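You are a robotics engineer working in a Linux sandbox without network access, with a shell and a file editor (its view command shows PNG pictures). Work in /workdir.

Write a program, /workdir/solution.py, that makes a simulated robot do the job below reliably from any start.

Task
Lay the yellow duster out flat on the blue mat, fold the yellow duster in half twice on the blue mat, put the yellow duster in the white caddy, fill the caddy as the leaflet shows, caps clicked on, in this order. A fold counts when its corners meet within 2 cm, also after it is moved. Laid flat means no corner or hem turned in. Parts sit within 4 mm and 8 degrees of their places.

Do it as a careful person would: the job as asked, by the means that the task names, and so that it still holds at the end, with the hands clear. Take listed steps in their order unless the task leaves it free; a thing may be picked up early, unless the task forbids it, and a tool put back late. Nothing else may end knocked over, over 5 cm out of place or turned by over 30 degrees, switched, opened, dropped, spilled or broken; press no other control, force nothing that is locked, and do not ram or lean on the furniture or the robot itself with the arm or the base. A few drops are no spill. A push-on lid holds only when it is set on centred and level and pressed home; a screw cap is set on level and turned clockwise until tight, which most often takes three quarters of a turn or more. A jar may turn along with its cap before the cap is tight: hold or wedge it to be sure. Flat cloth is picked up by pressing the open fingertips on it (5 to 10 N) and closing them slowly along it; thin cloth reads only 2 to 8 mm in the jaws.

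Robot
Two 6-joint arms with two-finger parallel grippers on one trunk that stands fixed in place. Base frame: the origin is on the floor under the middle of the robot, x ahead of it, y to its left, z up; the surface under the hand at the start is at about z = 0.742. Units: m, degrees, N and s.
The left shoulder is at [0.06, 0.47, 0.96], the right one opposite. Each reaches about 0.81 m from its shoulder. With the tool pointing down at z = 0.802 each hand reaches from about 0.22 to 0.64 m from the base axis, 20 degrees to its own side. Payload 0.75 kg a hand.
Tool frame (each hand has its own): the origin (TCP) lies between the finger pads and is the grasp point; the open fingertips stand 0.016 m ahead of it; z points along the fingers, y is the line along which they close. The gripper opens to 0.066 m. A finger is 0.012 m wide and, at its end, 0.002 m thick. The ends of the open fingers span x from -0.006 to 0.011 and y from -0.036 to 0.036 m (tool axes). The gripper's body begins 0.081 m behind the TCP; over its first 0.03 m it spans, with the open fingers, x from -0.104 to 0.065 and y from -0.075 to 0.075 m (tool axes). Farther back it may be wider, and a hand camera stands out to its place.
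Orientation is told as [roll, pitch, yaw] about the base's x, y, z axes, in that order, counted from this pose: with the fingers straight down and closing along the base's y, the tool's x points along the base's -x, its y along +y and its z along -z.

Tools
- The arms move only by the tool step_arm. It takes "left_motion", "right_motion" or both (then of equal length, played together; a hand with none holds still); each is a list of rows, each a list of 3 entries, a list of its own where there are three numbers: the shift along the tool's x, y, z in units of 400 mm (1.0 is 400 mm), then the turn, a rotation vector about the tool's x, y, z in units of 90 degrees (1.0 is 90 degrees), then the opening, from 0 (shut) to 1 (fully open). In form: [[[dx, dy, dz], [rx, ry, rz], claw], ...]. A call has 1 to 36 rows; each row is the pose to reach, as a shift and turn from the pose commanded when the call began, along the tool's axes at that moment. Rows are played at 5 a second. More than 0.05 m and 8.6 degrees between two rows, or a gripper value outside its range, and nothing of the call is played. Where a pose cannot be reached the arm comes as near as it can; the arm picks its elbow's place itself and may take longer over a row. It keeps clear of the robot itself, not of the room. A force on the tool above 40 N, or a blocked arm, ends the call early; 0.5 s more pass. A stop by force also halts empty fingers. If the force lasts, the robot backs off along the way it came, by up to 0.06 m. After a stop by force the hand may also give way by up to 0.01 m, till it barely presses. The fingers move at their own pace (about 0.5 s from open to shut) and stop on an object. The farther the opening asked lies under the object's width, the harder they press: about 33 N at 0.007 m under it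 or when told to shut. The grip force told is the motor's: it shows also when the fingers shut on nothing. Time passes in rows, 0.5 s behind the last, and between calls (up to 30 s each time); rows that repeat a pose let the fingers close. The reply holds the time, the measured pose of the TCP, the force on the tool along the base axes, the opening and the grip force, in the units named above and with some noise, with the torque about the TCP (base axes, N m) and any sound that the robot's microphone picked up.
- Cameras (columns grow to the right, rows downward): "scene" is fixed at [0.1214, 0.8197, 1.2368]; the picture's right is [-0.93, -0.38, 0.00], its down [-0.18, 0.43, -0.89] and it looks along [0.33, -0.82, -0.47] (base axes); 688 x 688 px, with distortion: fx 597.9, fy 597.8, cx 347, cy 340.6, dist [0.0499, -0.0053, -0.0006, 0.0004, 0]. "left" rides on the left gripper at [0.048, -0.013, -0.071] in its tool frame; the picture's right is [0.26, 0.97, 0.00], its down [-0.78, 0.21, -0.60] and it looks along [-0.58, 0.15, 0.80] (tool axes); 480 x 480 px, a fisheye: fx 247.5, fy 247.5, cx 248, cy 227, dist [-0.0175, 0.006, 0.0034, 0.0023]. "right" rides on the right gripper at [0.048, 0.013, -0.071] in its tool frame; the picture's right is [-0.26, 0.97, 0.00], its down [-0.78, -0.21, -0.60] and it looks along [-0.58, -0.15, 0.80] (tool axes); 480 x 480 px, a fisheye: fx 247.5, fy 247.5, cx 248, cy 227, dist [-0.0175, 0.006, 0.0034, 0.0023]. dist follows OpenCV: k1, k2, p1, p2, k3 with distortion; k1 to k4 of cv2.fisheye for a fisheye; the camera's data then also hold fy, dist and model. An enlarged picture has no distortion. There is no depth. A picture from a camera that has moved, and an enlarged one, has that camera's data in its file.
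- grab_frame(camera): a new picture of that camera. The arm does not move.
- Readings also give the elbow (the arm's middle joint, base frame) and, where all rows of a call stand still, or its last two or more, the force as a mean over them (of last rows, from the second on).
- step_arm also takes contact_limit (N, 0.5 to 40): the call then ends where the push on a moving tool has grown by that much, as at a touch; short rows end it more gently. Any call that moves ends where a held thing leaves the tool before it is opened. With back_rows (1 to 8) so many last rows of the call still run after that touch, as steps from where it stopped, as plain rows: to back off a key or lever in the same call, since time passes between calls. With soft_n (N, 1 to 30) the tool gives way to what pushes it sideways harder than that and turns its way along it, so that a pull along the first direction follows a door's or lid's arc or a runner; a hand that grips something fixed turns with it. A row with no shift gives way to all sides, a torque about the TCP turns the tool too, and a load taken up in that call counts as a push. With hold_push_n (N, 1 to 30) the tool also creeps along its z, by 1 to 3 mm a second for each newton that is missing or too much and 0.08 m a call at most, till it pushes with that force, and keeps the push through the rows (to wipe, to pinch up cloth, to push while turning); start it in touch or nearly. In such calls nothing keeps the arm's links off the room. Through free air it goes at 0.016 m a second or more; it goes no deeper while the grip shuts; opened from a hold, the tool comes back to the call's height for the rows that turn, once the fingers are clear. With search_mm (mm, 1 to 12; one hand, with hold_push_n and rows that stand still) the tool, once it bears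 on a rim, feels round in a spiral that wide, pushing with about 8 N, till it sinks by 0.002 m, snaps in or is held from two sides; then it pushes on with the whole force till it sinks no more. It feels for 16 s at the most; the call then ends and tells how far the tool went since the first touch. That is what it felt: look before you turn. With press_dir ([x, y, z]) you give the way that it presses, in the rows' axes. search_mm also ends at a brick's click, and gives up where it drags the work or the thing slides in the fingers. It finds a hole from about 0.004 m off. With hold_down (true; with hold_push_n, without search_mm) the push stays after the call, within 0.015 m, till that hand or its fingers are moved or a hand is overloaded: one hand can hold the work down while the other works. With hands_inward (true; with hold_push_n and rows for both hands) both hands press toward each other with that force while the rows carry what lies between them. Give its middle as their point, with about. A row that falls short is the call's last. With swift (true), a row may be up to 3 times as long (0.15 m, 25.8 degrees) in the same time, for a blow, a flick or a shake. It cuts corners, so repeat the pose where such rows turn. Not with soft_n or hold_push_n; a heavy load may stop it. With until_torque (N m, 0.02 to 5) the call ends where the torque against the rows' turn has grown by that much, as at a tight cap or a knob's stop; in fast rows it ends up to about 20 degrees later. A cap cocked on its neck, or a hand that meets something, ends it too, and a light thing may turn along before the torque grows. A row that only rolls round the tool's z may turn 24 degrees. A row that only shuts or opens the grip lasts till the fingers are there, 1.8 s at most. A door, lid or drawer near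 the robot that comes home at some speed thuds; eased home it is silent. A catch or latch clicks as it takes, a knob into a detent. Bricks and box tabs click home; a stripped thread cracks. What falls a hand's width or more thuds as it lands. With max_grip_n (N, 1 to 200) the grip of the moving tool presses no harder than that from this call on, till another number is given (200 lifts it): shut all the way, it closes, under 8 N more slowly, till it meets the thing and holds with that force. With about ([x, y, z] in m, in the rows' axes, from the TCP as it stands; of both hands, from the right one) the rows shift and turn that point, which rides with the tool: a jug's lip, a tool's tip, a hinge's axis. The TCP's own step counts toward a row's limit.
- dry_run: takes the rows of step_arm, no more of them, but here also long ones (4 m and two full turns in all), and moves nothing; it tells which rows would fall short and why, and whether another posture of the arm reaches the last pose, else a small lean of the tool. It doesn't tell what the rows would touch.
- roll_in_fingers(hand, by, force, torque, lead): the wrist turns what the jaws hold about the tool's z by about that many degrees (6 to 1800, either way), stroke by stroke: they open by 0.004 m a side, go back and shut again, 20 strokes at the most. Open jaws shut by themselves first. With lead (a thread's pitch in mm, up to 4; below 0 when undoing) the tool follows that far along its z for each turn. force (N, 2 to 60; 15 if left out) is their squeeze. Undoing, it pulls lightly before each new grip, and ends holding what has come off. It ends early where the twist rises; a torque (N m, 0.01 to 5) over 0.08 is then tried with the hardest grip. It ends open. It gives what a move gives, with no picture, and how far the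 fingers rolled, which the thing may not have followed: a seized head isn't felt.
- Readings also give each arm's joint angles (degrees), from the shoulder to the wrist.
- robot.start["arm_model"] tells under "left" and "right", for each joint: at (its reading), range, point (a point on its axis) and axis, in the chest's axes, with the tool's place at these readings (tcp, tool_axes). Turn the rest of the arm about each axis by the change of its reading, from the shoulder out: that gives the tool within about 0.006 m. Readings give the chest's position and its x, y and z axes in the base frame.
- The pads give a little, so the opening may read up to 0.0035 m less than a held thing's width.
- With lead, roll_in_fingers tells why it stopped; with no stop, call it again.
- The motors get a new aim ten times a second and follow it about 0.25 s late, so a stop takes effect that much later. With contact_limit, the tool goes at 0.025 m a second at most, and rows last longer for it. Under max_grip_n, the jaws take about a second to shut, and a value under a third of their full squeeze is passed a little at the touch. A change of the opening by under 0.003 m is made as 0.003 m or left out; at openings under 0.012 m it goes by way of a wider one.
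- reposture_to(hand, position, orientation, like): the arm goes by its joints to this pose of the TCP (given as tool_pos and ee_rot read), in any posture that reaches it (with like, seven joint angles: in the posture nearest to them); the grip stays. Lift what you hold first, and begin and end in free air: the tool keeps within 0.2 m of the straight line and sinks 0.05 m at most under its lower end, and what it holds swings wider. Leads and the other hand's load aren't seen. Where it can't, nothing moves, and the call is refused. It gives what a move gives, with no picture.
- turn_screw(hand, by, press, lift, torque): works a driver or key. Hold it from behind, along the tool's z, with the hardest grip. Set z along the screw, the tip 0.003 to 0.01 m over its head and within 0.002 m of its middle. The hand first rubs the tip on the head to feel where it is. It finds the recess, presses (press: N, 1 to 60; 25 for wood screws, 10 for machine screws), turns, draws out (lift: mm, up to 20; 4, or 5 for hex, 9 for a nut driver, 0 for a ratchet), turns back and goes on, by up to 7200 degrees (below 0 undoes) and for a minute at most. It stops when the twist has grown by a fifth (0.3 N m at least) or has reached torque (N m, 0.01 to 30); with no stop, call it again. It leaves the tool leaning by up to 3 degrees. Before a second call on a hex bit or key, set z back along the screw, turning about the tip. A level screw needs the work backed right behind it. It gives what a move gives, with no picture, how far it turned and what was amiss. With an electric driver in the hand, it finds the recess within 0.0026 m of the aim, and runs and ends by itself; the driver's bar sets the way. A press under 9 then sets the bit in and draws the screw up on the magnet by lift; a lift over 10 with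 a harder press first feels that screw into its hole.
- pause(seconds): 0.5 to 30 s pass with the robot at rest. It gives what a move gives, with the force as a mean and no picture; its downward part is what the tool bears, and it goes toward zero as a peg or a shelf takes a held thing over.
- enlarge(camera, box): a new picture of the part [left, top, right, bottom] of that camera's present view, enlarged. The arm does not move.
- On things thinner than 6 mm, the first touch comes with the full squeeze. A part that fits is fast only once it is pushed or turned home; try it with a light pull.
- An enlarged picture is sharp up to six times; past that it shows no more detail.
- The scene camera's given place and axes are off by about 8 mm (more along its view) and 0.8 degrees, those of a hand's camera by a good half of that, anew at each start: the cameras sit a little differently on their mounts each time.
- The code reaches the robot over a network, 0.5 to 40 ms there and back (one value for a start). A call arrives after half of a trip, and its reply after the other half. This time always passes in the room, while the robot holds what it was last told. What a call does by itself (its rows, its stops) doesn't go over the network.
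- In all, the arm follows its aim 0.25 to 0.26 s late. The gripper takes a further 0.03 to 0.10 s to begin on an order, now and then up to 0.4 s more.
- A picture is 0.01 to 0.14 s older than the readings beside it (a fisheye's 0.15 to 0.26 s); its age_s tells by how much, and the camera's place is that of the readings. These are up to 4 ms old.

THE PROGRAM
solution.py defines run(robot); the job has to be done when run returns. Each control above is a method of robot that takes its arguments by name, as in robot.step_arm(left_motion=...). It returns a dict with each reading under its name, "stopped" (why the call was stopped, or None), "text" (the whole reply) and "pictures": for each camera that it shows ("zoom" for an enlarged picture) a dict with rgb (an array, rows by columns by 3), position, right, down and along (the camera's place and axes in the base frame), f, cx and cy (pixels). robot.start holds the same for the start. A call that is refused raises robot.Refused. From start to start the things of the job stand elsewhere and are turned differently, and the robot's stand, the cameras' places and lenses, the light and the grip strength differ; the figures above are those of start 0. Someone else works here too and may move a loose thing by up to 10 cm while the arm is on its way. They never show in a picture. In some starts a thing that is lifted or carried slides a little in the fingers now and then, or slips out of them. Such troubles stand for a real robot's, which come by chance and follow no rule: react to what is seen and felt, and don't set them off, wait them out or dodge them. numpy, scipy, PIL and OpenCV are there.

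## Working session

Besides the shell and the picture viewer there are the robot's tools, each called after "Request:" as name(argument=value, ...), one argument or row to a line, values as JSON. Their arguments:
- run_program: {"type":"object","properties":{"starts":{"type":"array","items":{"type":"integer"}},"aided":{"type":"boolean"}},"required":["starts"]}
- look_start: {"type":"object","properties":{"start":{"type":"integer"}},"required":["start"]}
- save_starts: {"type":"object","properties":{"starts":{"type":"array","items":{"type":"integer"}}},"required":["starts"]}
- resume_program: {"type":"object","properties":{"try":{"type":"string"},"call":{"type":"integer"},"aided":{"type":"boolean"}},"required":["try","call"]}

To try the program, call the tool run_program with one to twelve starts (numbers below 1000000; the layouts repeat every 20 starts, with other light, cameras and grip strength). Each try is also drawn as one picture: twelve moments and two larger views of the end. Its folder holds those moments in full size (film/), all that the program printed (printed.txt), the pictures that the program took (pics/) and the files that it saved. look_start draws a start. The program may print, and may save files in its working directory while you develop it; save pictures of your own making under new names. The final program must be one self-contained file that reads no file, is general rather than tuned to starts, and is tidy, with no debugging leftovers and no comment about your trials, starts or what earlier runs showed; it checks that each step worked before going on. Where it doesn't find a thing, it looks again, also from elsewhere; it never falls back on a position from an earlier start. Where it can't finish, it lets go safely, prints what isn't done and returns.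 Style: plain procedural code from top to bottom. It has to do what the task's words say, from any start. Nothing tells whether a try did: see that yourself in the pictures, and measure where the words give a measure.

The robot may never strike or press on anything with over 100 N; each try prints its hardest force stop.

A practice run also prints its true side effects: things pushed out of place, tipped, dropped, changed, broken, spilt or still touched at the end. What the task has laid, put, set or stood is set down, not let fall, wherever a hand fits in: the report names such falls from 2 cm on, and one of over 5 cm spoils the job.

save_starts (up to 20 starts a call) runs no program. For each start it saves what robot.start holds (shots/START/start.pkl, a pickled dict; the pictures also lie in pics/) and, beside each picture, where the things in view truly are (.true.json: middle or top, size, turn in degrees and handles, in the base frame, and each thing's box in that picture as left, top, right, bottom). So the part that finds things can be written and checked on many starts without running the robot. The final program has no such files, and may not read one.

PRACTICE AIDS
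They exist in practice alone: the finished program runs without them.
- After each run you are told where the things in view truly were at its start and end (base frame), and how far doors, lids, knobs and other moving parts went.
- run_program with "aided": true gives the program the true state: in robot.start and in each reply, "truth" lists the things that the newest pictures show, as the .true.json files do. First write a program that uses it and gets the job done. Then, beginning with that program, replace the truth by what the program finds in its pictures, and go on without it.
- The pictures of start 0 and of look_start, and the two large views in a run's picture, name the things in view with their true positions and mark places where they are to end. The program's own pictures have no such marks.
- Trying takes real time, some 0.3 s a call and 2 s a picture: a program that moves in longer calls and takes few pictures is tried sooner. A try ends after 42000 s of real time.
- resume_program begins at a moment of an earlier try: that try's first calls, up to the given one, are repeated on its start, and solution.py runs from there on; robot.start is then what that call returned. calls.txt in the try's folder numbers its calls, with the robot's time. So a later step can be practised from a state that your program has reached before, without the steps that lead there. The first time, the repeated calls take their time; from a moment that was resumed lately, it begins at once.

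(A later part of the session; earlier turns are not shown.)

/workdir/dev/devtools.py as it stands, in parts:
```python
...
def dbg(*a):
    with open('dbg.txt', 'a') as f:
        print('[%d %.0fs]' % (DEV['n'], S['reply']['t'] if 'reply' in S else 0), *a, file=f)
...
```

```bash
cd /workdir; cat src/i_unfold.py; python3 dev/stat19.py '044_*'
```

```text
# ---------------------------------------------------------------- laying the duster out

PATIENCE = 3600                          # after so many seconds the duster is not opened out any more


def by_nearness(corners):
    """The near and the far corners of a quadrangle, each by the hand on its side."""
    turns = [np.roll(corners, -i, 0) for i in range(4)]
    near_left, near_right, far_right, far_left = max(turns, key=lambda c: unit(c[2] + c[3] - c[0] - c[1])[0])
    return {"left": near_left, "right": near_right}, {"left": far_left, "right": far_right}


def is_corner(cloth, point):
    return any(norm(tip["at"] - point) < 0.011 and 60 < tip["angle"] < 112 for tip in cloth["tips"])


def is_hem(cloth, a, b, shortest, straight=0.022):
    return is_corner(cloth, a) and is_corner(cloth, b) and shortest < norm(a - b) < SIDE_LENGTH + 0.02 and bulge(cloth["outline"], a, b) < straight


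def is_flat(cloth):
    corners = cloth["corners"]
    return cloth["share"] > 0.965 and all(is_hem(cloth, a, b, 0.299, 0.013) for a, b in zip(corners, np.roll(corners, 1, 0)))


def is_nearly_flat(cloth):
    corners = cloth["corners"]
    return cloth["share"] > 0.9 and all(norm(a - b) > 0.27 and bulge(cloth["outline"], a, b) < 0.026 for a, b in zip(corners, np.roll(corners, 1, 0)))


def fetch(cloth, toward, attempt):
    """Take the duster by one corner, if it can be the farthest toward a direction, and drag it out on the mat."""
    inset, opening = ((0.022, 0.04), (0.032, 0.05), (0.045, 0.04))[attempt % 3]
    tips = sorted(cloth["tips"], key=lambda tip: 0.0006 * max(0, tip["angle"] - 110) - tip["at"] @ toward)
    for tip in tips + [dict(at=cloth["centre"], inward=-toward)]:
        hands = sorted(HANDS, key=lambda hand: SIDE[hand] * (-0.08 - tip["at"][1]))
        for hand in hands if (tip["at"] + inset * tip["inward"])[0] > S["mat"][0] - MAT_HALF[0] + 0.01 else []:
            for _, goal in corner_options(hand, tip["at"], tip["inward"], inset, opening, 0.3)[:1]:
                snap(cloth, {hand: goal}, 'fetch')  #DBG
                return pinch({hand: goal}) and drag_out(hand)
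    return False


def promise(cloth, a, b, kite):
    """How well the duster should open when it hangs from two tips. What hung lowest last time lies nearest, and is a true corner."""
    length = norm(a["at"] - b["at"])
    sharp = np.prod([np.interp(tip["angle"], [100, 140], [1, 0.5]) for tip in (a, b)])
    if kite:
        return np.exp((length - 0.4) / 0.05) * sharp
    lowest = min(a["at"][0], b["at"][0]) - cloth["outline"][:, 0].min()
    return (sharp * np.exp(-((length - 0.295) / 0.07) ** 2) * np.interp(lowest, [0.01, 0.1], [1, 0.6])
            * np.interp(bulge(cloth["outline"], a["at"], b["at"]), [0.01, 0.06], [1, 0.4]))


def best_pair(cloth, kite, attempt):
    """Poses with which to take the duster by the two tips that promise most, or None.

    Where two corners may lie on each other, the pinch is set back so that it takes the upper one alone."""
    pairs = [(promise(cloth, left, right, kite), left, right) for left in cloth["tips"] for right in cloth["tips"]
             if norm(left["at"] - right["at"]) > 0.15 and abs(wrap(angle_of(left["at"] - right["at"]) - 90)) < 100]
    best = None
    for worth, left, right in sorted(pairs, key=lambda pair: -pair[0]):
        if best is not None and worth < best[0]:
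            break
        skew, options = wrap(angle_of(left["at"] - right["at"]) - 90), {}
        for hand, tip in zip(HANDS, (left, right)):
            doubled = not kite and cloth["share"] < 0.7 and tip["angle"] > 72
            inset, opening = (((0.038, 0.036), (0.055, 0.04), (0.022, 0.036)) if doubled else ((0.025, 0.044), (0.035, 0.05), (0.02, 0.044)))[attempt % 3]
            options[hand] = corner_options(hand, tip["at"], tip["inward"], inset, opening, 0.3, skew - SIDE[hand] * 35)
        found = pair_poses(options)
        if found and (best is None or worth * (1 - 0.03 * found[0]) > best[0]):
            best = worth * (1 - 0.03 * found[0]), found[1]


def spread_away(goals):
    """Lift the duster by two points and lay it down away from the robot; aslant if it hangs by its diagonal."""
    centre = work_centre()
    near = np.array([max(0.27, centre[0] - 0.21), centre[1]])
    if not pinch(goals):
        return False
    hang_up(near, 0.33, 90, 0.02)
    if not still_held():
        return False
    span = stretch(0.39)
    if span < 0.325:
        lay_down(near, centre + [0.15, 0], 0.33, 90, span)
    else:
        carry(line_ways([(near + [0.01, 0.04], 0.27, 62, span)]))
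        lay_down(near + [0.01, 0.04], np.array([centre[0] + 0.07, S["mat"][1] - 0.005]), 0.27, 62, span)
    let_go(HANDS)
    return True


def near_corner_poses(corners, inset, opening, gives=None):
    near, far = by_nearness(corners)
    inward = {h: unit(unit(far[h] - near[h]) + unit(near[OTHER[h]] - near[h])) for h in HANDS}
    found = pair_poses({h: corner_options(h, near[h] + (gives[h] if gives else 0), inward[h], inset, opening, 3) for h in HANDS})
    return found and found[1]


def square_at(centre, turn=0.0):
    return centre + SIDE_LENGTH / 2 * np.array([[-1, -1], [1, -1], [1, 1], [-1, 1]]) @ turn_z(turn)[:2, :2].T


def spread_toward(cloth, attempt):
    """Lift the duster by its near corners, lay it down toward the robot and spread the corners out again."""
    inset, opening, give = 0.018 + 0.004 * (attempt % 2), 0.032 + 0.006 * (attempt % 2), 0.003
    centre, near = work_centre(), by_nearness(cloth["corners"])[0]
    goals = near_corner_poses(cloth["corners"], inset, opening)
    ends = near_corner_poses(square_at(centre), inset, opening, {h: np.array([0, -SIDE[h] * give]) for h in HANDS})
    snap(cloth, goals, 'toward')  #DBG
    if not goals or not ends or not pinch(goals, {h: (give + 0.002) * unit(near[OTHER[h]] - near[h]) for h in HANDS}):
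        return False
    far = np.array([min(centre[0] + 0.21, 0.69), centre[1]])
    span = SIDE_LENGTH - inset * 2 ** 0.5 - 2 * give
    hang_up(far, 0.32, 90, held_span() - span)
    if not still_held():
        return False
    lay_down(far, centre + [inset / 2 ** 0.5 - SIDE_LENGTH / 2 + 0.008, 0], 0.32, 90, span)
    unpinch(ends, {h: np.array([-0.004, SIDE[h] * (give + 0.005)]) for h in HANDS})
    return True


def iron(points, inward, pulls):
    """Skim out over two points of the hem, to knock flat what stands up there, and on the way pull them out."""
    options, runs = {}, {}
    for hand in HANDS:
        for runs[hand] in np.outer([-0.026, -0.014, 0.0], inward[hand]):
            options[hand] = corner_options(hand, points[hand], inward[hand], 0.028, STROKING, 0, None, [0.03 * inward[hand], pulls[hand] + runs[hand]])
            if options[hand]:
                break
    found = pair_poses({hand: options[hand] for hand in HANDS if options[hand]})
    dbg('iron', found and list(found[1]), *[(pulls[h] * 1000).round().tolist() for h in HANDS])  #DBG
    if found:
        goals = {h: raised(goal, 0.002) for h, goal in found[1].items()}
        approach({h: slid(goal, 0.03 * inward[h]) for h, goal in goals.items()})
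        move({h: [raised(slid(goal, 0.025 * inward[h]), 0.004), raised(goal, 0.004)] for h, goal in goals.items()}, step=0.012)
        stroke(goals, pulls)
        move({h: [goal, slid(goal, runs[h]), raised(slid(goal, runs[h]), 0.04)] for h, goal in lifted_off(goals, 0.004).items()}, step=0.012)


def smooth(cloth):
    """Stroke the corners, and the sides if they are drawn in, out to where they lie when the duster is flat."""
    corners, centre = cloth["corners"], cloth["corners"].mean(0)
    ideal = square_at(centre, np.degrees(np.angle(((corners - centre) @ [1, 1j] * 1j ** -np.arange(4)).sum())) + 135)
    (near, far), (ideal_near, ideal_far) = by_nearness(corners), by_nearness(ideal)
    across = {h: unit(ideal_near[OTHER[h]] - ideal_near[h]) for h in HANDS}
    waist = {h: edge_at(cloth, centre, across[h]) for h in HANDS}
    lack = SIDE_LENGTH - norm(waist["left"] - waist["right"])
    if lack > 0.012:
        iron(waist, across, {h: -(lack / 2 + 0.003) * across[h] for h in HANDS})
    for row, ideal_row in ((near, ideal_near), (far, ideal_far)):
        inward = {h: unit(centre - row[h]) for h in HANDS}
        iron(row, inward, {h: at_most(ideal_row[h] - row[h] - 0.004 * inward[h], 0.03) for h in HANDS})


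def lay_flat(cloth, toward):
    """Open the duster out, beginning with its corner that lies toward a direction. Returns what is seen of it when it is flat."""
    last, best, idle, spreads, smoothings = None, 0.0, 0 if cloth["share"] > 0.45 else 9, 0, 0
    for step in range(100):
        near, whole = by_nearness(cloth["corners"])[0], on_mat(cloth["corners"])
        best, idle = (cloth["share"], 0) if last and cloth["share"] > best + 0.08 else (best, idle + (last != "smoothed"))
        dbg('STEP', step, last, round(cloth['share'], 3), (norm(cloth['corners'] - np.roll(cloth['corners'], 1, 0)) * 1000).round().tolist(), [int(is_corner(cloth, c)) for c in cloth['corners']], tgaps()); tcloth('step')  #DBG
        if last == "smoothed" and whole and is_flat(cloth):
            return cloth
        if S["reply"]["t"] > PATIENCE:
            break
        if smoothings < (2 if cloth["share"] < 0.95 else 3) and whole and is_nearly_flat(cloth):
            snap(cloth, {}, 'smooth')  #DBG
            smooth(cloth)
            last, smoothings = "smoothed", smoothings + 1
        elif idle > 5 or not on_mat(cloth["centre"], 0.06):
            last, best, smoothings = "kite" if fetch(cloth, toward, step) else None, 0.0, 0
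            toward = direction(180 + 40 * (step % 3 - 1)) if last else toward
        elif last != "missed" and (cloth["share"] > 0.88 and norm(near["left"] - near["right"]) > 0.28
                                   or cloth["share"] > 0.72 and is_hem(cloth, near["left"], near["right"], 0.285 if last == "laid" else 0.295)):
            last, spreads, smoothings = "spread" if spread_toward(cloth, spreads) else "missed", spreads + 1, 0
        else:
            goals = best_pair(cloth, last == "kite", idle)
            snap(cloth, goals, 'pair')  #DBG
            last, idle, smoothings = ("laid", idle, 0) if goals and spread_away(goals) else (last, idle + 1, 0)
        cloth = find_cloth(work_centre() if last else cloth["centre"])
    raise GiveUp("the duster does not lie flat")
5281
   r0 0.5 F@546 0.96 | F 29,-1 27,-2 [182,321] | A 1,-3 0,-5 [167,323] b3 b9 w9.7/2.2 | F2 -112,45 -38,86 -106,61 z28 =124 [199,178] -> False@636 END=437  wall 5932
5303
   r0 3.5 F@361 0.98 | F 30,-2 29,2 [182,319] | A 1,-3 4,-6 [165,320] b11 b5 w2.5/9.1 | F2 0,-4 1,3 13,9 z9 =20 [167,164] | E2 0,-4 1,3 13,9 z9 =20 [168,164] | TY -2,-4 2,4 15,9 z12 =23 [165,161] -> False@492
   r1 0.5 F@658 0.98 | F 30,14 66,7 [191,327] | A 3,-3 -1,-8 [165,324] b1 b6 w2.7/8.7 | F2 -1,-20 3,-1 14,0 z14 =28 [170,166] | E2 -1,-20 3,-1 14,0 z14 =28 [176,165] -> False@747 END=288  wall 5714
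5338
   r0 0.5 F@259 0.95 | F 38,4 24,5 [181,321] | A 2,1 4,-3 [163,321] b8 w8.6/3.8 | F2 15,-9 -12,12 -4,12 z21 =34 [166,169] | E2 15,-9 -12,12 -4,12 z21 =34 [170,165] -> False@343
   r1 3.5 F@532 0.97 | F 27,13 57,13 [189,326] | A 1,-5 5,-6 [165,320] b10 b6 w9/2.8 | F2 8,0 22,4 34,6 z14 =35 [173,164] -> False@630 END=423  wall 5798
5342
   r0 3.5 F@282 0.98 | F 29,3 26,-1 [181,319] | A -2,-1 0,-7 [163,323] b8 w9.9/3.3 | F2 9,-7 4,8 8,6 z9 =16 [170,165] | E2 9,-7 4,8 8,6 z9 =16 [172,166] -> False@357
   r1 0.5 F@571 0.98 | F 24,-2 27,3 [178,321] | A -1,-4 1,-6 [165,322] b7 w9.9/3.6 | F2 4,-6 -1,1 5,4 z7 =11 [163,165] | E2 4,-6 -1,1 5,4 z7 =11 [165,166] | TY 3,-7 -1,1 8,1 z7 =11 [161,162] -> True@672 END=11  wall 6009
5368
   r0 0.5 F@185 1.0 | F 55,-4 29,-6 [179,324] | A 2,-5 -5,-7 [161,322] b4 b7 w2.6/8.4 | F2 2,-10 0,5 5,4 z10 =17 [162,167] | E2 2,-10 0,5 5,4 z10 =17 [164,166] | TY -1,-10 0,2 0,-10 z12 =15 [163,172] -> True@319 END=15  wall 3279
5380
   r0 3.5 F@246 0.97 | F 29,-3 28,-3 [181,322] | A 0,-4 -2,-5 [163,321] b4 b14 b7 w2.2/9.2 | F2 -99,18 -12,47 -106,18 z19 =107 [202,182] -> False@331
   r1 0.5 F@584 0.98 | F 54,15 59,9 [186,328] | A 5,-6 -7,-9 [162,330] b1 b7 w3/9.2 | F2 5,-5 0,5 -11,-9 z9 =18 [171,173] -> False@684 END=328  wall 5974
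5404
   r0 0.5 F@208 0.99 | F 27,10 63,10 [192,327] | A -11,7 4,-1 [164,323] b2 b6 w2.6/8.2 | F2 -4,-10 -3,4 5,0 z22 =25 [163,164] | E2 -4,-10 -3,4 5,0 z22 =25 [167,163] | TY -4,-14 -4,2 5,-15 z25 =29 [163,170] -> False@343
   r1 3.5 F@567 0.94 | F 48,-3 61,-2 [197,317] | A 48,-3 61,-2 -> False@609 END=368  wall 5702
5426
   r0 3.5 F@353 0.98 | F 27,1 31,2 [180,320] | A 1,-4 1,-6 [164,322] b7 w0/9 w2.9 | F2 -9,-18 -4,4 -9,-9 z5 =22 [165,175] -> False@439
   r1 0.5 F@630 0.96 | F 35,11 47,13 [182,329] | A 4,-4 1,-7 [162,327] b7 w3.4/8 | F2 6,-5 -3,4 3,4 z18 =20 [169,165] | E2 6,-5 -3,4 3,4 z18 =20 [172,163] -> False@722 END=416  wall 5126
5452
   r0 0.5 F@215 0.99 | F 31,0 26,-1 [181,321] | A 0,-4 0,-8 [162,324] b3 b7 w7.5/2.9 | F2 55,-3 -2,8 -1,-3 z8 =58 [175,162] -> False@297
   r1 3.5 F@499 0.99 | F 20,-9 31,-2 [182,320] | A 8,-11 3,-7 [166,322] b14 b6 w10.3/2.6 | F2 18,3 -14,-1 -7,-7 z5 =32 [171,166] | E2 18,3 -14,-1 -7,-7 z5 =32 [173,167] -> False@578 END=442  wall 5906
5474
   r0 3.5 F@188 0.98 | F 53,-5 25,-10 [178,321] | A 9,-4 4,-5 [162,321] b10 b6 w3.5/9.5 | F2 2,-8 3,7 8,6 z11 =18 [164,163] | E2 2,-8 3,7 8,6 z11 =18 [167,163] | TY 1,-7 4,4 11,2 z11 =17 [162,166] -> True@320 END=17  wall 3444
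5497
   r0 0.5 F@214 0.98 | F 26,2 46,5 [181,323] | A 1,2 1,-5 [162,324] b9 w4.7/8.6 | F2 3,-7 2,5 6,8 z10 =18 [168,163] | E2 3,-7 2,5 6,8 z10 =18 [172,163] -> False@308
   r1 3.5 F@693 1.0 | F 29,2 29,2 [179,321] | A 4,-3 4,-3 [163,323] b8 w4.3/8.3 | F2 2,29 26,-9 67,-5 z21 =76 [178,152] -> False@781 END=76  wall 5440
5509
   r0 3.5 F@184 0.97 | F 33,4 30,4 [178,321] | A -1,1 2,-6 [164,323] b3 b7 w3.9/11.8 | F2 13,-9 1,4 7,0 z11 =17 [164,167] | E2 13,-9 1,4 7,0 z11 =17 [167,167] | TY 13,-14 -2,0 -1,-17 z14 =22 [164,174] -> False@301
   r1 0.5 F@478 0.99 | F 27,4 29,3 [180,322] | A 3,-4 -4,-7 [162,325] b4 b8 w2.8/0 w2.5 | F2 21,-2 19,2 32,2 z18 =36 [176,162] -> False@573 END=439  wall 5988
```

```bash
cd /workdir; ls runs | sed 's/_start.*//' | uniq -c | tr '\n' ' '; ls dev
```

```text
      1 002       4 003       3 004       4 005       6 006       1 007       1 008      12 009      12 010       1 011       1 012       1 013       1 014       1 015       1 016       1 017       1 018       1 019       1 020       1 021       1 022       1 023       1 024       1 025       1 026       6 027       4 028       3 029       4 030       4 031       4 032      12 033       8 034      12 035       1 036       1 037       1 038       1 039      12 040      12 041      12 042      12 043      12 044 __pycache__
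an1.py
an10.py
an11.py
an12.py
an13.py
an14.py
an15.py
an16.py
an17.py
an2.py
an20.py
an21.py
an3.py
an4.py
an5.py
an6.py
an7.py
an8.py
an9.py
c1.py
c2.py
cal1.pkl
cam0.py
chk1.py
chk2.py
d.sh
devtools.py
e10.py
e11.py
e12.py
e13.py
e14.py
e15.py
e16.py
e17.py
e2.py
e3.py
e4.py
e5.py
e6.py
e7.py
e8.py
e9.py
ed.py
edgetest.py
edgetest2.py
flatshow.py
kin0.py
lib0.py
lint.py
m1.py
m10.py
m11.py
m14.py
m15.py
m16.py
m17.py
m2.py
m3.py
m4.py
m5.py
m6.py
m7.py
m8.py
m9.py
mock.py
nips.py
old_classical.txt
old_pushback.txt
old_shovel.txt
old_tent.txt
old_twist.txt
p1.py
p2.py
p3.py
p4.py
p5.py
p6.py
p7.py
p8.py
pk1.py
pk2.py
pk3.py
pk4.py
pk5.py
ply0.py
ply1.py
plyshow.py
pm.py
queue.txt
servo.npy
sheet_end.py
show_tag.py
sol.py
src_026
src_028
src_032
src_034
src_035
src_035b
src_036a
src_038
src_039
src_040
src_040b
src_041
src_043
stat15.py
stat15b.py
stat16.py
stat17.py
stat18.py
stat19.py
stat20.py
t1.py
t2.py
t3.py
t4.py
t5.py
t6.py
t7.py
t8.py
t9.py
turned.py
zs.py
```

```bash
cd /workdir; python3 - <<'E'
import pickle,glob
d=glob.glob('runs/044_*5342*')[0]
log,st=pickle.load(open(d+'/log.pkl','rb'))
for l in log[::-1]:
    if l.get('truth'):
        for t in l['truth']:
            if 'duster' in t['name']: print(t); break
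        else: continue
        break
E
cat runs/044_*5342*/printed.txt | head -40; ls runs/044_*5342*/ | grep -v -e snap -e cloth_ | tr '\n' ' '
```

```text
{'name': 'yellow duster', 'centre': [0.409, -0.228, 0.749], 'corners': [[0.489, -0.303, 0.75], [0.485, -0.144, 0.754], [0.328, -0.157, 0.752], [0.342, -0.31, 0.758]], 'top_z': 0.764, 'own_corners': [[0.332, -0.165, 0.746], [0.336, -0.157, 0.753], [0.328, -0.157, 0.752], [0.329, -0.158, 0.748]], 'lies_open': 0.26}
The folded duster and the kit are in the caddy.
calls.txt ck_ALIGNED0.pkl ck_ALIGNED1.pkl ck_EVEN20.pkl ck_EVEN21.pkl ck_FLAT0.pkl ck_FLAT1.pkl ck_FOLD10.pkl ck_FOLD11.pkl ck_FOLD20.pkl ck_FOLD21.pkl ck_TRAY1.pkl ck_blower.pkl ck_bottle.pkl ck_bottlecap.pkl ck_brush.pkl ck_duster.pkl ck_tube.pkl ck_tubecap.pkl dbg.txt film film.png log.pkl pics printed.txt solution.py 
```

```bash
cd /workdir; cat dev/stat19.py; cat dev/stat20.py; python3 dev/stat20.py '044_*'
```

```text
import sys,glob,re,numpy as np
for d in sorted(glob.glob('/workdir/runs/'+sys.argv[1])):
    order=None; line=d.split('start')[-1]
    for l in open(d+'/dbg.txt'):
        t=re.match(r'\[(\d+) (\d+)s\] (.*)',l)
        if not t: continue
        n,s,r=t.groups()
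        if r.startswith('ROUND'):
            v=eval(r[r.index('{'):]); line+='\n   r%s %s '%(r.split()[1],','.join('%g'%(x*1000 if abs(x)<.2 else x) if not isinstance(x,str) else x for x in v.values()))
        if r.startswith('ORDER'): order=eval(r[6:])
        if r.startswith('SIZE'): line+=re.match(r'SIZE (\[.*\])',r)[1].replace(' ','')+' '
        if r.startswith('hem'): line+='b'+r.split()[-1]+' '
        if r.startswith('nip') and re.search(r'b\d+ (w\S+ )*$',line): line+='w'+'/'.join('%g'%round(float(x)*1000,1) for x in re.findall(r"\('\w', \d+, -?\d+, ([\d.]+)",r))+' '
        if r.startswith('VERDICT'): line+='-> '+r[8:]+'@'+s
        if r.startswith('wall'): line+='  '+r
        m=re.match(r'T (\w+) ([\d.]+) (\[[^\]]*\]) (\[\[.*\]\])',r)
        if m and m[1] in('FLAT','FOLD1','ALIGNED','FOLD2','EVEN2','TRAY','NOPUT','END') and order:
            C=np.array(eval(m[4]))
            if m[1]=='FLAT': line+='F@%s %s '%(s,m[2]); continue
            C=C[order]; f=lambda v:'%d,%d'%(v[0],v[1])
            if m[1] in('FOLD1','ALIGNED'): line+='| %s %s %s '%(m[1][0],f(C[0]-C[1]),f(C[3]-C[2]))
            elif m[1]=='END': line+=' END=%d'%max(np.linalg.norm(a-b) for a in C for b in C)
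            else: line+='| %s %s %s %s z%d =%d '%(m[1][0]+m[1][-1],f(C[0]-C[1]),f(C[2]-C[1]),f(C[3]-C[1]),np.ptp(C[:,2]),max(np.linalg.norm(a-b) for a in C for b in C))
    print(line)
import sys,glob,re,numpy as np
for pat in sys.argv[1:]:
 for d in sorted(glob.glob('/workdir/runs/'+pat)):
    order=None; on=False
    for l in open(d+'/dbg.txt'):
        t=re.match(r'\[(\d+) (\d+)s\] (.*)',l)
        if not t: continue
        n,s,r=t.groups()
        if r.startswith('ORDER'): order=eval(r[6:])
        m=re.match(r'T (\w+) ([\d.]+) (\[[^\]]*\]) (\[\[.*\]\])',r)
        if m and order:
            C=np.array(eval(m[4]))[order]
            if m[1]=='ALIGNED': on=True; line=d[-4:]+' Az'+str(C[:,2].tolist())
            if on and m[1] in('hang','FOLD2'): line+=' '+m[1]+' '+' '.join('%d,%d,%d'%(c[0]-C[1][0],c[1]-C[1][1],c[2]) for c in C).ljust(46)
            if on and m[1]=='FOLD2': print(line.replace(', ',',')); on=False
5281 Az[12,3,1,10] hang -124,88,24 0,0,3 -46,87,1 -106,127,28          FOLD2 -112,45,1 0,0,4 -38,86,1 -106,61,29           
5303 Az[8,1,7,6] hang 3,-18,12 0,0,17 6,-1,17 15,7,20                FOLD2 0,-4,1 0,0,8 1,3,10 13,9,10                   
5303 Az[4,2,1,15] hang -1,-20,24 0,0,13 18,1,17 22,21,26              FOLD2 -1,-20,3 0,0,3 3,-1,4 14,0,17                 
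5338 Az[3,1,5,11] hang 12,1,15 0,0,14 -4,11,18 -2,21,25               FOLD2 15,-9,12 0,0,6 -12,12,16 -4,12,27             
5338 Az[13,3,8,5] hang 3,-24,15 0,0,15 22,23,23 31,20,23              FOLD2 8,0,1 0,0,3 22,4,15 34,6,9                    
5342 Az[12,1,5,5] hang 7,-29,19 0,0,11 7,1,14 9,20,21                 FOLD2 9,-7,1 0,0,2 4,8,7 8,6,10                     
5342 Az[6,1,4,5] hang 5,-9,11 0,0,13 6,6,18 11,6,19                  FOLD2 4,-6,1 0,0,4 -1,1,8 5,4,7                     
5368 Az[2,1,1,8] hang 4,-17,19 0,0,13 3,6,13 6,21,21                 FOLD2 2,-10,1 0,0,2 0,5,3 5,4,11                    
5380 Az[4,1,1,5] hang -98,84,14 0,0,1 -26,39,1 -99,118,12            FOLD2 -99,18,1 0,0,1 -12,47,20 -106,18,3            
5380 Az[17,1,1,8] hang 12,-14,14 0,0,15 4,2,13 -9,23,32               FOLD2 5,-5,1 0,0,3 0,5,5 -11,-9,10                  
5404 Az[13,6,4,18] hang 0,-12,20 0,0,17 6,11,17 9,29,28                FOLD2 -4,-10,1 0,0,1 -3,4,12 5,0,23                 
5426 Az[7,1,1,3] hang -4,-18,26 0,0,15 7,8,18 3,15,33                FOLD2 -9,-18,1 0,0,1 -4,4,2 -9,-9,6                 
5426 Az[9,3,1,14] hang 6,-7,15 0,0,9 0,5,13 2,22,16                   FOLD2 6,-5,1 0,0,2 -3,4,5 3,4,19                    
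5452 Az[9,2,1,8] hang 36,-27,1 0,0,14 -4,17,14 -7,25,33              FOLD2 55,-3,1 0,0,1 -2,8,1 -1,-3,9                  
5452 Az[7,12,2,4] hang 17,-12,1 0,0,18 -17,27,20 -9,37,33             FOLD2 18,3,1 0,0,1 -14,-1,2 -7,-7,6                 
5474 Az[5,1,6,10] hang 2,-14,18 0,0,14 16,15,13 18,20,19              FOLD2 2,-8,1 0,0,4 3,7,8 8,6,12                     
5497 Az[8,6,1,7] hang 4,-29,15 0,0,14 18,1,15 22,13,19               FOLD2 3,-7,1 0,0,1 2,5,6 6,8,11                     
5497 Az[4,4,5,6] hang 10,-9,16 0,0,12 2,11,14 -5,13,19               FOLD2 2,29,22 0,0,1 26,-9,1 67,-5,1                 
5509 Az[6,1,1,7] hang 11,-25,17 0,0,13 7,1,13 13,18,21               FOLD2 13,-9,1 0,0,1 1,4,2 7,0,12                    
5509 Az[1,1,1,7] hang 17,-3,9 0,0,10 24,3,15 41,32,22                FOLD2 21,-2,1 0,0,1 19,2,2 32,2,19                  
```

```bash
cd /workdir; for r in 042 043; do python3 dev/stat19.py "${r}_*" | cut -c1-260; done; sed -n '/FOLD2/,$p' runs/044_*5368*/dbg.txt | head -40 | cut -c1-220
```

```text
[182 281s] T FOLD2 0.26 [5, 9, 17, 10, 11, 15] [[289, 34, 2], [289, 39, 3], [294, 38, 11], [291, 24, 1]]
[182 281s] CHECKPOINT FOLD20 182
[182 281s] SIZE [162, 167] 0.269
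[184 284s] read l [296.0, 39.0] []
[184 284s] T sq0 0.26 [5, 9, 17, 10, 11, 15] [[289, 34, 2], [289, 39, 3], [294, 38, 11], [291, 24, 1]]
[187 287s] T EVEN2 0.26 [5, 9, 17, 10, 11, 15] [[289, 34, 2], [289, 39, 3], [294, 38, 11], [291, 24, 1]]
[187 287s] CHECKPOINT EVEN20 187
[187 287s] SIZE [164, 166] 0.27
[191 293s] caddy [ 0.0024 -0.001   0.7426] 5.82
[196 304s] P swept w 0.002 f 17.1 F [-4.0, -6.5, 1.7] miss [0.0, 0.4, 1.5]
[196 304s] T swept 0.24 [2, 10, 13, 9, 10, 12] [[289, 33, 3], [289, 35, 4], [292, 30, 12], [291, 24, 1]]
[197 309s] P in w 0.002 f 17.2 F [1.3, 0.9, 2.1] miss [-0.3, -0.5, 1.1]
[197 309s] T in 0.26 [3, 16, 12, 10, 16, 12] [[352, -332, 6], [352, -330, 8], [351, -343, 17], [351, -342, 5]]
[203 316s] T TRAY 0.27 [2, 16, 12, 10, 15, 12] [[352, -332, 6], [352, -330, 7], [352, -342, 17], [351, -342, 5]]
[203 316s] CHECKPOINT TRAY0 203
[203 316s] SIZE [163, 172] 0.272
[203 316s] reach 97
[205 319s] read r [351.0, -344.0] [[3.0, 14.0]]
[205 319s] VERDICT True
[205 319s] CHECKPOINT duster 205
[209 323s] caddy [0.0024 0.0005 0.7426] 5.68
[209 323s] plan right bottle None
[209 323s] plan left bottle (np.float64(0.22), array([ 0.492, 20.   ,  0.002]), array([0.397, 0.023, 0.742]))
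[211 328s] refit bottle 1 0.99 err [3.2, -2.1, 0.6] tilt 0.0/0
[213 332s] gripped bottle [ 0.492 20.     0.002] 0.0299 21.6 [-2.7  0.1  0.3]
[213 332s] carry [[0.668, 0.311, 0.045], [0.668, 0.241, 0.045], [0.668, 0.241, 0.045], [0.397, 0.023, 0.045]]
[215 337s] refit bottle 1 0.99 err [-0.0, -1.1, -2.9] tilt 1.6/0
[215 337s] held bottle 0 [-0.3, -0.5, 3.6] [1.6, -0.2, -0.6] 0.0299
[217 340s] stood [1.1 0.1 0.4]
[220 342s] refit bottle 1 0.99 err [0.1, -1.3, 0.7] tilt 0.0/0
[220 342s] plan right bottle (np.float64(0.0), array([55.942, 25.   ,  0.002]), array([14.454, 25.   ,  0.002]))
[222 346s] refit bottle 1 0.99 err [-1.1, 0.7, 0.8] tilt 0.0/0
[226 351s] gripped bottle [55.942 25.     0.002] 0.0299 21.2 [-1.9  0.5  0.2]
[226 351s] way in 18 1
[226 351s] carry [[0.393, 0.026, 0.014], [0.563, -0.271, 0.014], [0.563, -0.271, 0.05], [0.56, -0.341, 0.051]]
[230 360s] well bottle right 20.6 [1.8, -3.0, 0.5]
[230 360s] well bottle left 13.3 [-3.6, 1.0, -0.5]
[230 360s] refit bottle 2 0.98 err [1.0, 1.2, 1.4] tilt 18.3/18
[230 360s] held bottle 0 [0.0, 0.9, -1.2] [-0.1, -0.5, 0.1] 0.0299
[230 360s] way in 18 1Traceback (most recent call last):
  File "/workdir/dev/stat19.py", line 11, in <module>
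    if r.startswith('SIZE'): line+=re.match(r'SIZE (\[.*\])',r)[1].replace(' ','')+' '
                                   ~~~~~~~~~~~~~~~~~~~~~~~~~~~~^^^
TypeError: 'NoneType' object is not subscriptable
Traceback (most recent call last):
  File "/workdir/dev/stat19.py", line 11, in <module>
    if r.startswith('SIZE'): line+=re.match(r'SIZE (\[.*\])',r)[1].replace(' ','')+' '
                                   ~~~~~~~~~~~~~~~~~~~~~~~~~~~~^^^
TypeError: 'NoneType' object is not subscriptable
```

```bash
cd /workdir; cat > dev/stat21.py <<'E'
import sys,glob,re,numpy as np
for pat in sys.argv[1:]:
 for d in sorted(glob.glob('/workdir/runs/'+pat)):
    order=None; last=None; line=''; var=''
    for l in open(d+'/dbg.txt'):
        t=re.match(r'\[(\d+) (\d+)s\] (.*)',l)
        if not t: continue
        n,s,r=t.groups()
        if r.startswith('ROUND') or r.startswith('VARIANT'): var=r[r.find('{'):]
        if r.startswith('ORDER'): order=eval(r[6:])
        if r.startswith('P swept'): w=r.split()[3]
        m=re.match(r'T (\w+) ([\d.]+) (\[[^\]]*\]) (\[\[.*\]\])',r)
        if m and order:
            C=np.array(eval(m[4]))[order]; f=lambda C:' '.join('%d,%d'%(c[0]-C[1][0],c[1]-C[1][1]) for c in C[[0,2,3]]).ljust(20)
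            if m[1]=='swept': line='%s n%s %s| pre %s sw w%s %s dB1 %s'%(d[-13:-10]+d[-4:],n,re.findall(r"'depth': ([\d.]+)",var),f(last),w,f(C),(C[1]-last[1])[:2])
            if m[1]=='in': line+=' in '+f(C)
            if m[1] in('TRAY','NOPUT'): print(line,m[1],f(C),np.ptp(C[:,2])); line=''
            last=C
E
python3 dev/stat21.py '041_*' '042_*' '043_*' '044_*'; sed -i 's/if r.startswith(.SIZE.): line+=re.match(r.SIZE (\\\[.\*\\\]).,r)\[1\]/if r.startswith("SIZE"): line+=re.search(r"(\\[.*?\\])",r)[1]/' dev/stat19.py; for r in 042 043; do python3 dev/stat19.py "${r}_*" | cut -c1-240; done
```

```text
0414560 n207 ['0.03']| pre 51,14 3,3 5,5        sw w0.0053 51,13 5,1 7,5        dB1 [0 1] in 43,-5 4,-6 7,-5      TRAY 43,-6 4,-7 6,-7      12
0414560 n564 ['0.04']| pre 9,-18 5,0 8,4        sw w0.0025 9,-21 4,0 -3,-8      dB1 [0 3] in 6,-21 2,-1 -3,-26    TRAY 6,-21 2,0 -3,-26     25
0414581 n246 ['0.04']| pre -1,-5 -21,5 -20,8    sw w0.0032 -2,-6 -21,5 -22,3    dB1 [0 1] in -2,-5 -17,-3 -20,-9  TRAY -2,-5 -17,-3 -20,-9  5
0414581 n557 ['0.03']| pre 11,-9 -13,-2 -9,4    sw w0.0042 11,-9 -14,-2 -11,1   dB1 [0 0] in 10,-7 -16,-3 -14,-4  TRAY 10,-7 -16,-3 -14,-4  2
0414602 n230 ['0.03']| pre 43,1 -5,8 9,15       sw w0.0047 44,1 -4,8 7,11       dB1 [-1  1] in 27,3 3,11 18,7       TRAY 27,2 3,10 19,7       15
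0414602 n487 ['0.04']| pre 25,-32 1,0 3,4       sw w0.0027 26,-32 3,2 4,7       dB1 [-1  0] in 32,1 4,2 0,-13       TRAY 32,1 4,2 0,-13       8
0414623 n229 ['0.04']| pre 33,-10 -38,-1 -6,6   sw w0.0103 32,-9 -41,-3 -11,-2  dB1 [ 1 -1] in 24,-15 -36,0 -7,-7   TRAY 24,-16 -37,-1 -7,-8  3
0414644 n205 ['0.04']| pre 7,-10 0,1 2,1        sw w0.0039 7,-11 1,0 2,-9       dB1 [0 1] in 4,-8 1,0 4,-8        TRAY 4,-9 1,-1 4,-8       9
0414665 n209 ['0.03']| pre 0,-3 -12,13 -13,13   sw w0.0039 0,-2 -14,5 -16,1     dB1 [ 0 -1] in 0,-1 -15,0 -17,-6    TRAY 0,-1 -15,0 -17,-6    6
0414665 n443 ['0.04']| pre 6,-2 -13,10 -12,10   sw w0.0099 6,-3 -14,10 -14,0    dB1 [0 1] in 6,-2 -9,1 -17,-17    TRAY 6,-2 -9,0 -16,-18    8
0414686 n227 ['0.04']| pre 4,-1 -8,10 -3,10     sw w0.0105 2,-6 -6,8 -3,-2      dB1 [2 6] in 1,-1 -5,2 -5,-17     TRAY 1,-1 -5,2 -5,-16     11
0414686 n484 ['0.03']| pre 62,-23 -50,-24 -25,-16 sw w0.003 63,-23 -49,-25 -26,-28 dB1 [0 0] in 40,-10 -46,-4 -24,-16 TRAY 40,-11 -46,-5 -23,-16 20
0414708 n204 ['0.03']| pre 8,-2 -20,-6 -19,-5   sw w0.0054 9,-3 -20,-7 -17,-7   dB1 [0 1] in 7,-5 -17,-4 -9,-4    TRAY 7,-5 -17,-4 -9,-3    4
0414708 n476 ['0.03']| pre 26,6 -37,-16 -27,-14 sw w0.0104 25,6 -35,-14 -22,-22 dB1 [1 0] in 23,-4 -33,-3 -22,-27 TRAY 23,-3 -34,-3 -22,-26 5
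0414729 n379 ['0.03']| pre 6,-8 2,2 -1,0        sw w0.0038 6,-9 2,-2 -3,-9      dB1 [0 0] in 9,-4 5,-6 -3,-16     TRAY 9,-4 5,-6 -3,-16     17
0414752 n213 ['0.04']| pre 26,5 -9,-3 -6,0      sw w0.0104 27,4 -8,-3 -4,-5     dB1 [-1  1] in 26,0 -6,-2 -4,-19    TRAY 26,0 -6,-1 -4,-19    6
0414752 n479 ['0.03']| pre 26,16 -4,19 -7,13    sw w0.0043 27,15 -5,19 -7,9     dB1 [-1  1] in 23,15 -6,15 -6,2     TRAY 23,15 -6,15 -6,2     18
0414774 n234 ['0.03']| pre 11,-1 -2,2 5,3       sw w0.0046 11,-1 -1,1 7,-5      dB1 [0 0] in 10,-2 0,2 10,1       TRAY 10,-3 0,1 10,0       15
0414797 n205 ['0.04']| pre 5,-8 -7,5 -6,3       sw w0.0103 5,-11 -7,3 -5,-5     dB1 [0 7] in 4,-6 -5,-1 -3,-16    TRAY 4,-5 -5,0 -3,-15     7
0414797 n457 ['0.04']| pre 25,4 1,3 3,2         sw w0.0102 26,3 2,4 3,-5        dB1 [-1  1] in 27,1 3,3 -1,-24      TRAY 27,1 3,3 -1,-24      10
0424800 n221 ['0.018']| pre 5,-7 4,6 5,6         sw w0.0046 5,-7 2,2 4,1         dB1 [0 0] in 1,-9 3,0 4,0         TRAY 1,-9 3,0 4,0         10
0424842 n205 ['0.021']| pre 5,-4 -3,-2 1,3       sw w0.0042 5,-3 -2,-3 2,-2      dB1 [ 0 -2] in 5,-4 -1,0 7,4        TRAY 5,-4 -1,0 7,4        7
0424863 n229 ['0.018']| pre 22,0 -6,0 11,6       sw w0.005 20,1 -6,-1 8,-1      dB1 [ 1 -1] in 18,-1 -5,1 8,0       TRAY 18,-1 -5,2 8,0       14
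0424926 n195 ['0.018']| pre 21,-2 -10,5 -4,7     sw w0.0048 20,-1 -11,0 -4,-2    dB1 [ 0 -1] in 19,1 -10,0 3,2       TRAY 19,1 -10,-1 3,1      7
0424968 n195 ['0.021']| pre 9,2 1,8 -2,3         sw w0.0041 9,2 2,6 -2,0         dB1 [0 0] in 6,-3 1,4 1,3         TRAY 6,-3 2,4 0,2         9
0424989 n217 ['0.018']| pre 5,-3 20,9 1,-5       sw w0.002 5,-3 20,9 3,-9       dB1 [0 0] in 3,-4 21,0 -13,-37    TRAY 3,-4 21,0 -13,-37    19
0425010 n231 ['0.024']| pre 6,-5 1,6 6,11        sw w0.0049 6,-5 1,1 5,4         dB1 [0 0] in 5,-5 2,0 5,4         TRAY 5,-5 2,0 5,3         5
0425031 n248 ['0.021']| pre 38,14 20,10 13,-3    sw w0.002 38,13 20,10 11,-12   dB1 [0 0] in 34,10 17,12 9,-21    TRAY 34,9 17,11 9,-22     10
0435073 n191 ['0.024']| pre 9,0 11,8 11,8        sw w0.0046 8,0 9,5 8,2          dB1 [1 0] in 5,-5 8,2 8,2         TRAY 5,-5 8,2 7,1         10
0435094 n176 ['0.021']| pre 6,-6 -9,4 -6,1       sw w0.0044 6,-6 -8,-2 -5,-5     dB1 [ 0 -1] in 4,-6 -7,-1 -3,-1     TRAY 4,-6 -7,0 -4,-2      14
0435115 n284 ['0.018']| pre 15,3 -38,-4 -26,0    sw w0.004 16,2 -38,-8 -27,-8   dB1 [-3 -1] in 35,-5 -30,-9 -3,-6   TRAY 35,-5 -30,-9 -3,-6   8
0435179 n219 ['0.018']| pre 8,5 0,8 6,12         sw w0.004 8,5 -1,5 3,7         dB1 [ 0 -3] in 4,1 -6,3 0,6         TRAY 5,1 -5,3 0,5         5
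0435182 n190 ['0.024']| pre 2,-6 16,13 1,-5      sw w0.0021 2,-6 17,13 2,-6      dB1 [0 0] in 1,-6 15,15 4,-1      TRAY 1,-7 15,14 4,-2      7
0435232 n243 ['0.018']| pre 1,-11 5,6 6,5        sw w0.0043 1,-11 4,2 5,-2       dB1 [0 0] in 0,-9 3,2 6,2         TRAY 0,-9 3,2 6,2         14
0435241 n231 ['0.024']| pre 2,-6 28,36 7,15      sw w0.0021 2,-5 33,36 13,12     dB1 [ 0 -1] in 2,-2 35,38 16,12     TRAY 2,-2 35,38 16,13     4
0445303 n316 []| pre 0,-4 1,3 13,9        sw w0.0046 0,-4 2,2 13,4        dB1 [ 0 -2] in -2,-4 3,4 15,9       TRAY -2,-4 2,4 15,9       12
0445342 n394 []| pre 4,-6 -1,1 5,4        sw w0.0021 4,-6 0,-1 6,-3       dB1 [0 0] in 3,-6 -1,1 8,1        TRAY 3,-7 -1,1 8,1        7
0445368 n196 []| pre 2,-10 0,5 5,4        sw w0.002 2,-9 0,2 3,-3        dB1 [ 0 -1] in -1,-10 0,2 -1,-11    TRAY -1,-10 0,2 0,-10     12
0445404 n215 []| pre -4,-10 -3,4 5,0      sw w0.002 -4,-11 -3,4 4,-4     dB1 [0 1] in -4,-14 -4,2 5,-15    TRAY -4,-14 -4,2 5,-15    25
0445474 n200 []| pre 2,-8 3,7 8,6         sw w0.0042 2,-7 3,3 8,-1        dB1 [ 0 -1] in 1,-6 4,5 11,3        TRAY 1,-7 4,4 11,2        11
0445509 n189 []| pre 13,-9 1,4 7,0        sw w0.0022 12,-13 -1,1 2,-9     dB1 [1 4] in 13,-14 -1,0 0,-18    TRAY 13,-14 -2,0 -1,-17   14
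4800
   r0 3,far,6,18 | F 28,-1 27,0 [180,319] | A 4,-3 2,-6 [163,323] b9 w4.3/8.5 | F2 2,-9 -2,4 2,6 z10 =17 [165,165] | E2 5,-7 4,6 5,6 z12 =17 [166,167] | TY 1,-9 3,0 4,0 z10 =13 [164,162]   wall 3189
4821
   r0 9,far,6,24 | F 29,10 43,10 [181,330] | A 3,-5 -3,-8 [161,321] b2 b8 w7.7/0 w0 | F2 14,0 -6,306 -3,300 z2 =306 [165,304]   wall 2712
4842
   r0 3,margin,6,21 | F 21,0 26,0 [178,318] | A 4,-5 2,-6 [164,321] b10 w9/2.4 | F2 11,-3 -4,-1 5,1 z8 =16 [167,163] | E2 5,-4 -3,-2 1,3 z8 =11 [169,165] | TY 5,-4 -1,0 7,4 z7 =10 [168,161]   wall 2985
4863
   r0 9,margin,9,18 | F 33,3 29,-3 [180,320] | A 4,-2 0,-7 [163,326] b4 b9 b9 b12 w2.3/2.1 | F2 7,-3 17,3 37,3 z13 =38 [184,162] | E2 22,0 -6,0 11,6 z13 =28 [173,163] | TY 18,-1 -5,2 8,0 z14 =23 [169,163]   wall 3074
4884
   r0 3,far,9,24 | F 25,12 47,8 [181,327] | A 8,0 2,-2 [165,322]   wall 2354
4905
   r0 9,far,9,21 | F 24,11 58,9 [181,323] | A 24,11 58,9 [181,323]   wall 1775
4926
   r0 3,margin,6,18 | F 24,4 29,4 [180,322] | A 4,-3 2,-4 [166,324] b10 w2.2/8 | F2 21,-2 -5,3 8,4 z8 =26 [172,168] | E2 21,-2 -10,5 -4,7 z5 =31 [175,171] | TY 19,1 -10,-1 3,1 z7 =29 [173,175]   wall 2863
4947
   r0 9,margin,6,24 | F 26,2 27,1 [182,320] | A 16,-4 1,-9 [169,324]   wall 2375
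4968
   r0 3,far,6,21 | F 29,-1 27,-2 [182,321] | A 2,-5 -3,-7 [165,324] b4 b7 w2.4/9.2 | F2 13,3 0,1 8,2 z12 =15 [164,164] | E2 9,2 1,8 -2,3 z7 =13 [166,167] | TY 6,-3 2,4 0,2 z9 =11 [164,162]   wall 2846
4989
   r0 9,far,9,18 | F 28,0 31,0 [181,320] | A 4,-4 2,-8 [164,322] b5 b9 w2.4/8.4 | F2 5,2 31,5 37,-6 z7 =37 [178,173] | E2 5,-2 20,10 1,-5 z6 =24 [168,168] | TY 3,-4 21,0 -13,-37 z19 =52 [173,172]   wall 2945
5010
   r0 3,margin,9,24 | F 29,13 61,13 [184,330] | A 3,0 5,-3 [162,322] b7 b9 b10 w3.8/8.4 | F2 9,-4 2,8 11,11 z6 =16 [162,165] | E2 6,-5 1,6 6,11 z4 =16 [166,165] | TY 5,-5 2,0 5,3 z5 =9 [164,161]   wall 3092
5031
   r0 9,margin,9,21 | F 30,-3 25,-1 [178,317] | A 0,-5 0,-6 [164,324] b4 b8 b10 w2.4/0 w16.7 | F2 38,14 21,10 21,1 z8 =40 [177,160] | E2 38,14 20,10 14,-1 z4 =40 [178,161] | TY 34,9 17,11 9,-22 z10 =41 [175,169]   wall 3067
5052
   r0 3,far,6,18 | F 58,-19 23,-14 [190,327] | A 9,1 15,-8 [170,319]   wall 2274
5073
   r0 9,far,6,24 | F 27,1 29,0 [179,321] | A 5,-2 1,-9 [162,319] b8 w4.2/7.3 | F2 0,-6 3,7 9,6 z13 =19 [163,162] | E2 9,0 11,8 11,8 z9 =15 [172,161] | TY 5,-5 8,2 7,1 z10 =11 [165,160]   wall 2278
5094
   r0 3,margin,6,21 | F 27,1 31,0 [180,321] | A -1,-5 -1,-5 [165,327] b3 b8 w3.3/8.9 | F2 6,-7 -4,3 3,3 z13 =16 [165,168] | E2 6,-6 -9,4 -6,1 z16 =21 [172,166] | TY 4,-6 -7,0 -4,-2 z14 =16 [170,162]   wall 2245
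5115
   r0 9,margin,9,18 | F 24,-5 25,2 [178,318] | A 8,-2 3,-7 [162,323] b14 w2.3/7.4 | F2 28,3 24,3 53,4 z12 =53 [191,163] | E2 15,3 -38,-4 -26,0 z4 =53 [188,175] | TY 35,-5 -30,-9 -3,-6 z8 =65 [201,168]   wall 3260
5136
   r0 3,far,9,24   wall 2615
5157
   r0 9,far,9,21 | F 37,2 26,-4 [180,320] | A 11,-3 -1,-7 [162,325]   wall 2558
5179
   r0 3,margin,6,18 | F 47,5 63,8 [188,322] | A 4,-4 1,-5 [160,326] b6 b7 w2.4/8.8 | F2 8,3 -6,4 8,11 z7 =17 [166,164] | E2 8,5 0,8 6,12 z3 =13 [166,165] | TY 5,1 -5,3 0,5 z5 =10 [168,171]   wall 2417
5182
   r0 9,margin,6,24 | F 30,-1 41,-3 [180,320] | A 2,-5 0,-8 [161,324] b4 b7 w8.1/2.7 | F2 2,-2 13,5 4,-23 z7 =29 [167,160] | E2 2,-6 16,13 1,-5 z6 =23 [168,171] | TY 1,-7 15,14 4,-2 z7 =25 [165,172]   wall 2369
5205
   r0 3,far,6,21   wall 2752
5232
   r0 9,far,9,18 | F 30,8 45,3 [179,321] | A 2,-3 3,-4 [163,316] b6 b12 w9/3.9 | F2 0,-11 12,9 22,8 z14 =32 [169,163] | E2 1,-11 5,6 6,5 z11 =20 [165,164] | TY 0,-9 3,2 6,2 z14 =18 [164,160]   wall 2563
5241
   r0 3,margin,9,24 | F 32,1 27,-1 [181,321] | A 4,-2 0,-9 [166,325] b7 b10 w10.1/0 w2.4 | F2 -2,-11 31,34 36,35 z2 =59 [185,177] | E2 2,-6 28,36 7,15 z0 =49 [180,178] | TY 2,-2 35,38 16,13 z4 =51 [179,181]   wall 2535
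5263
   r0 9,margin,9,21   wall 2227
```

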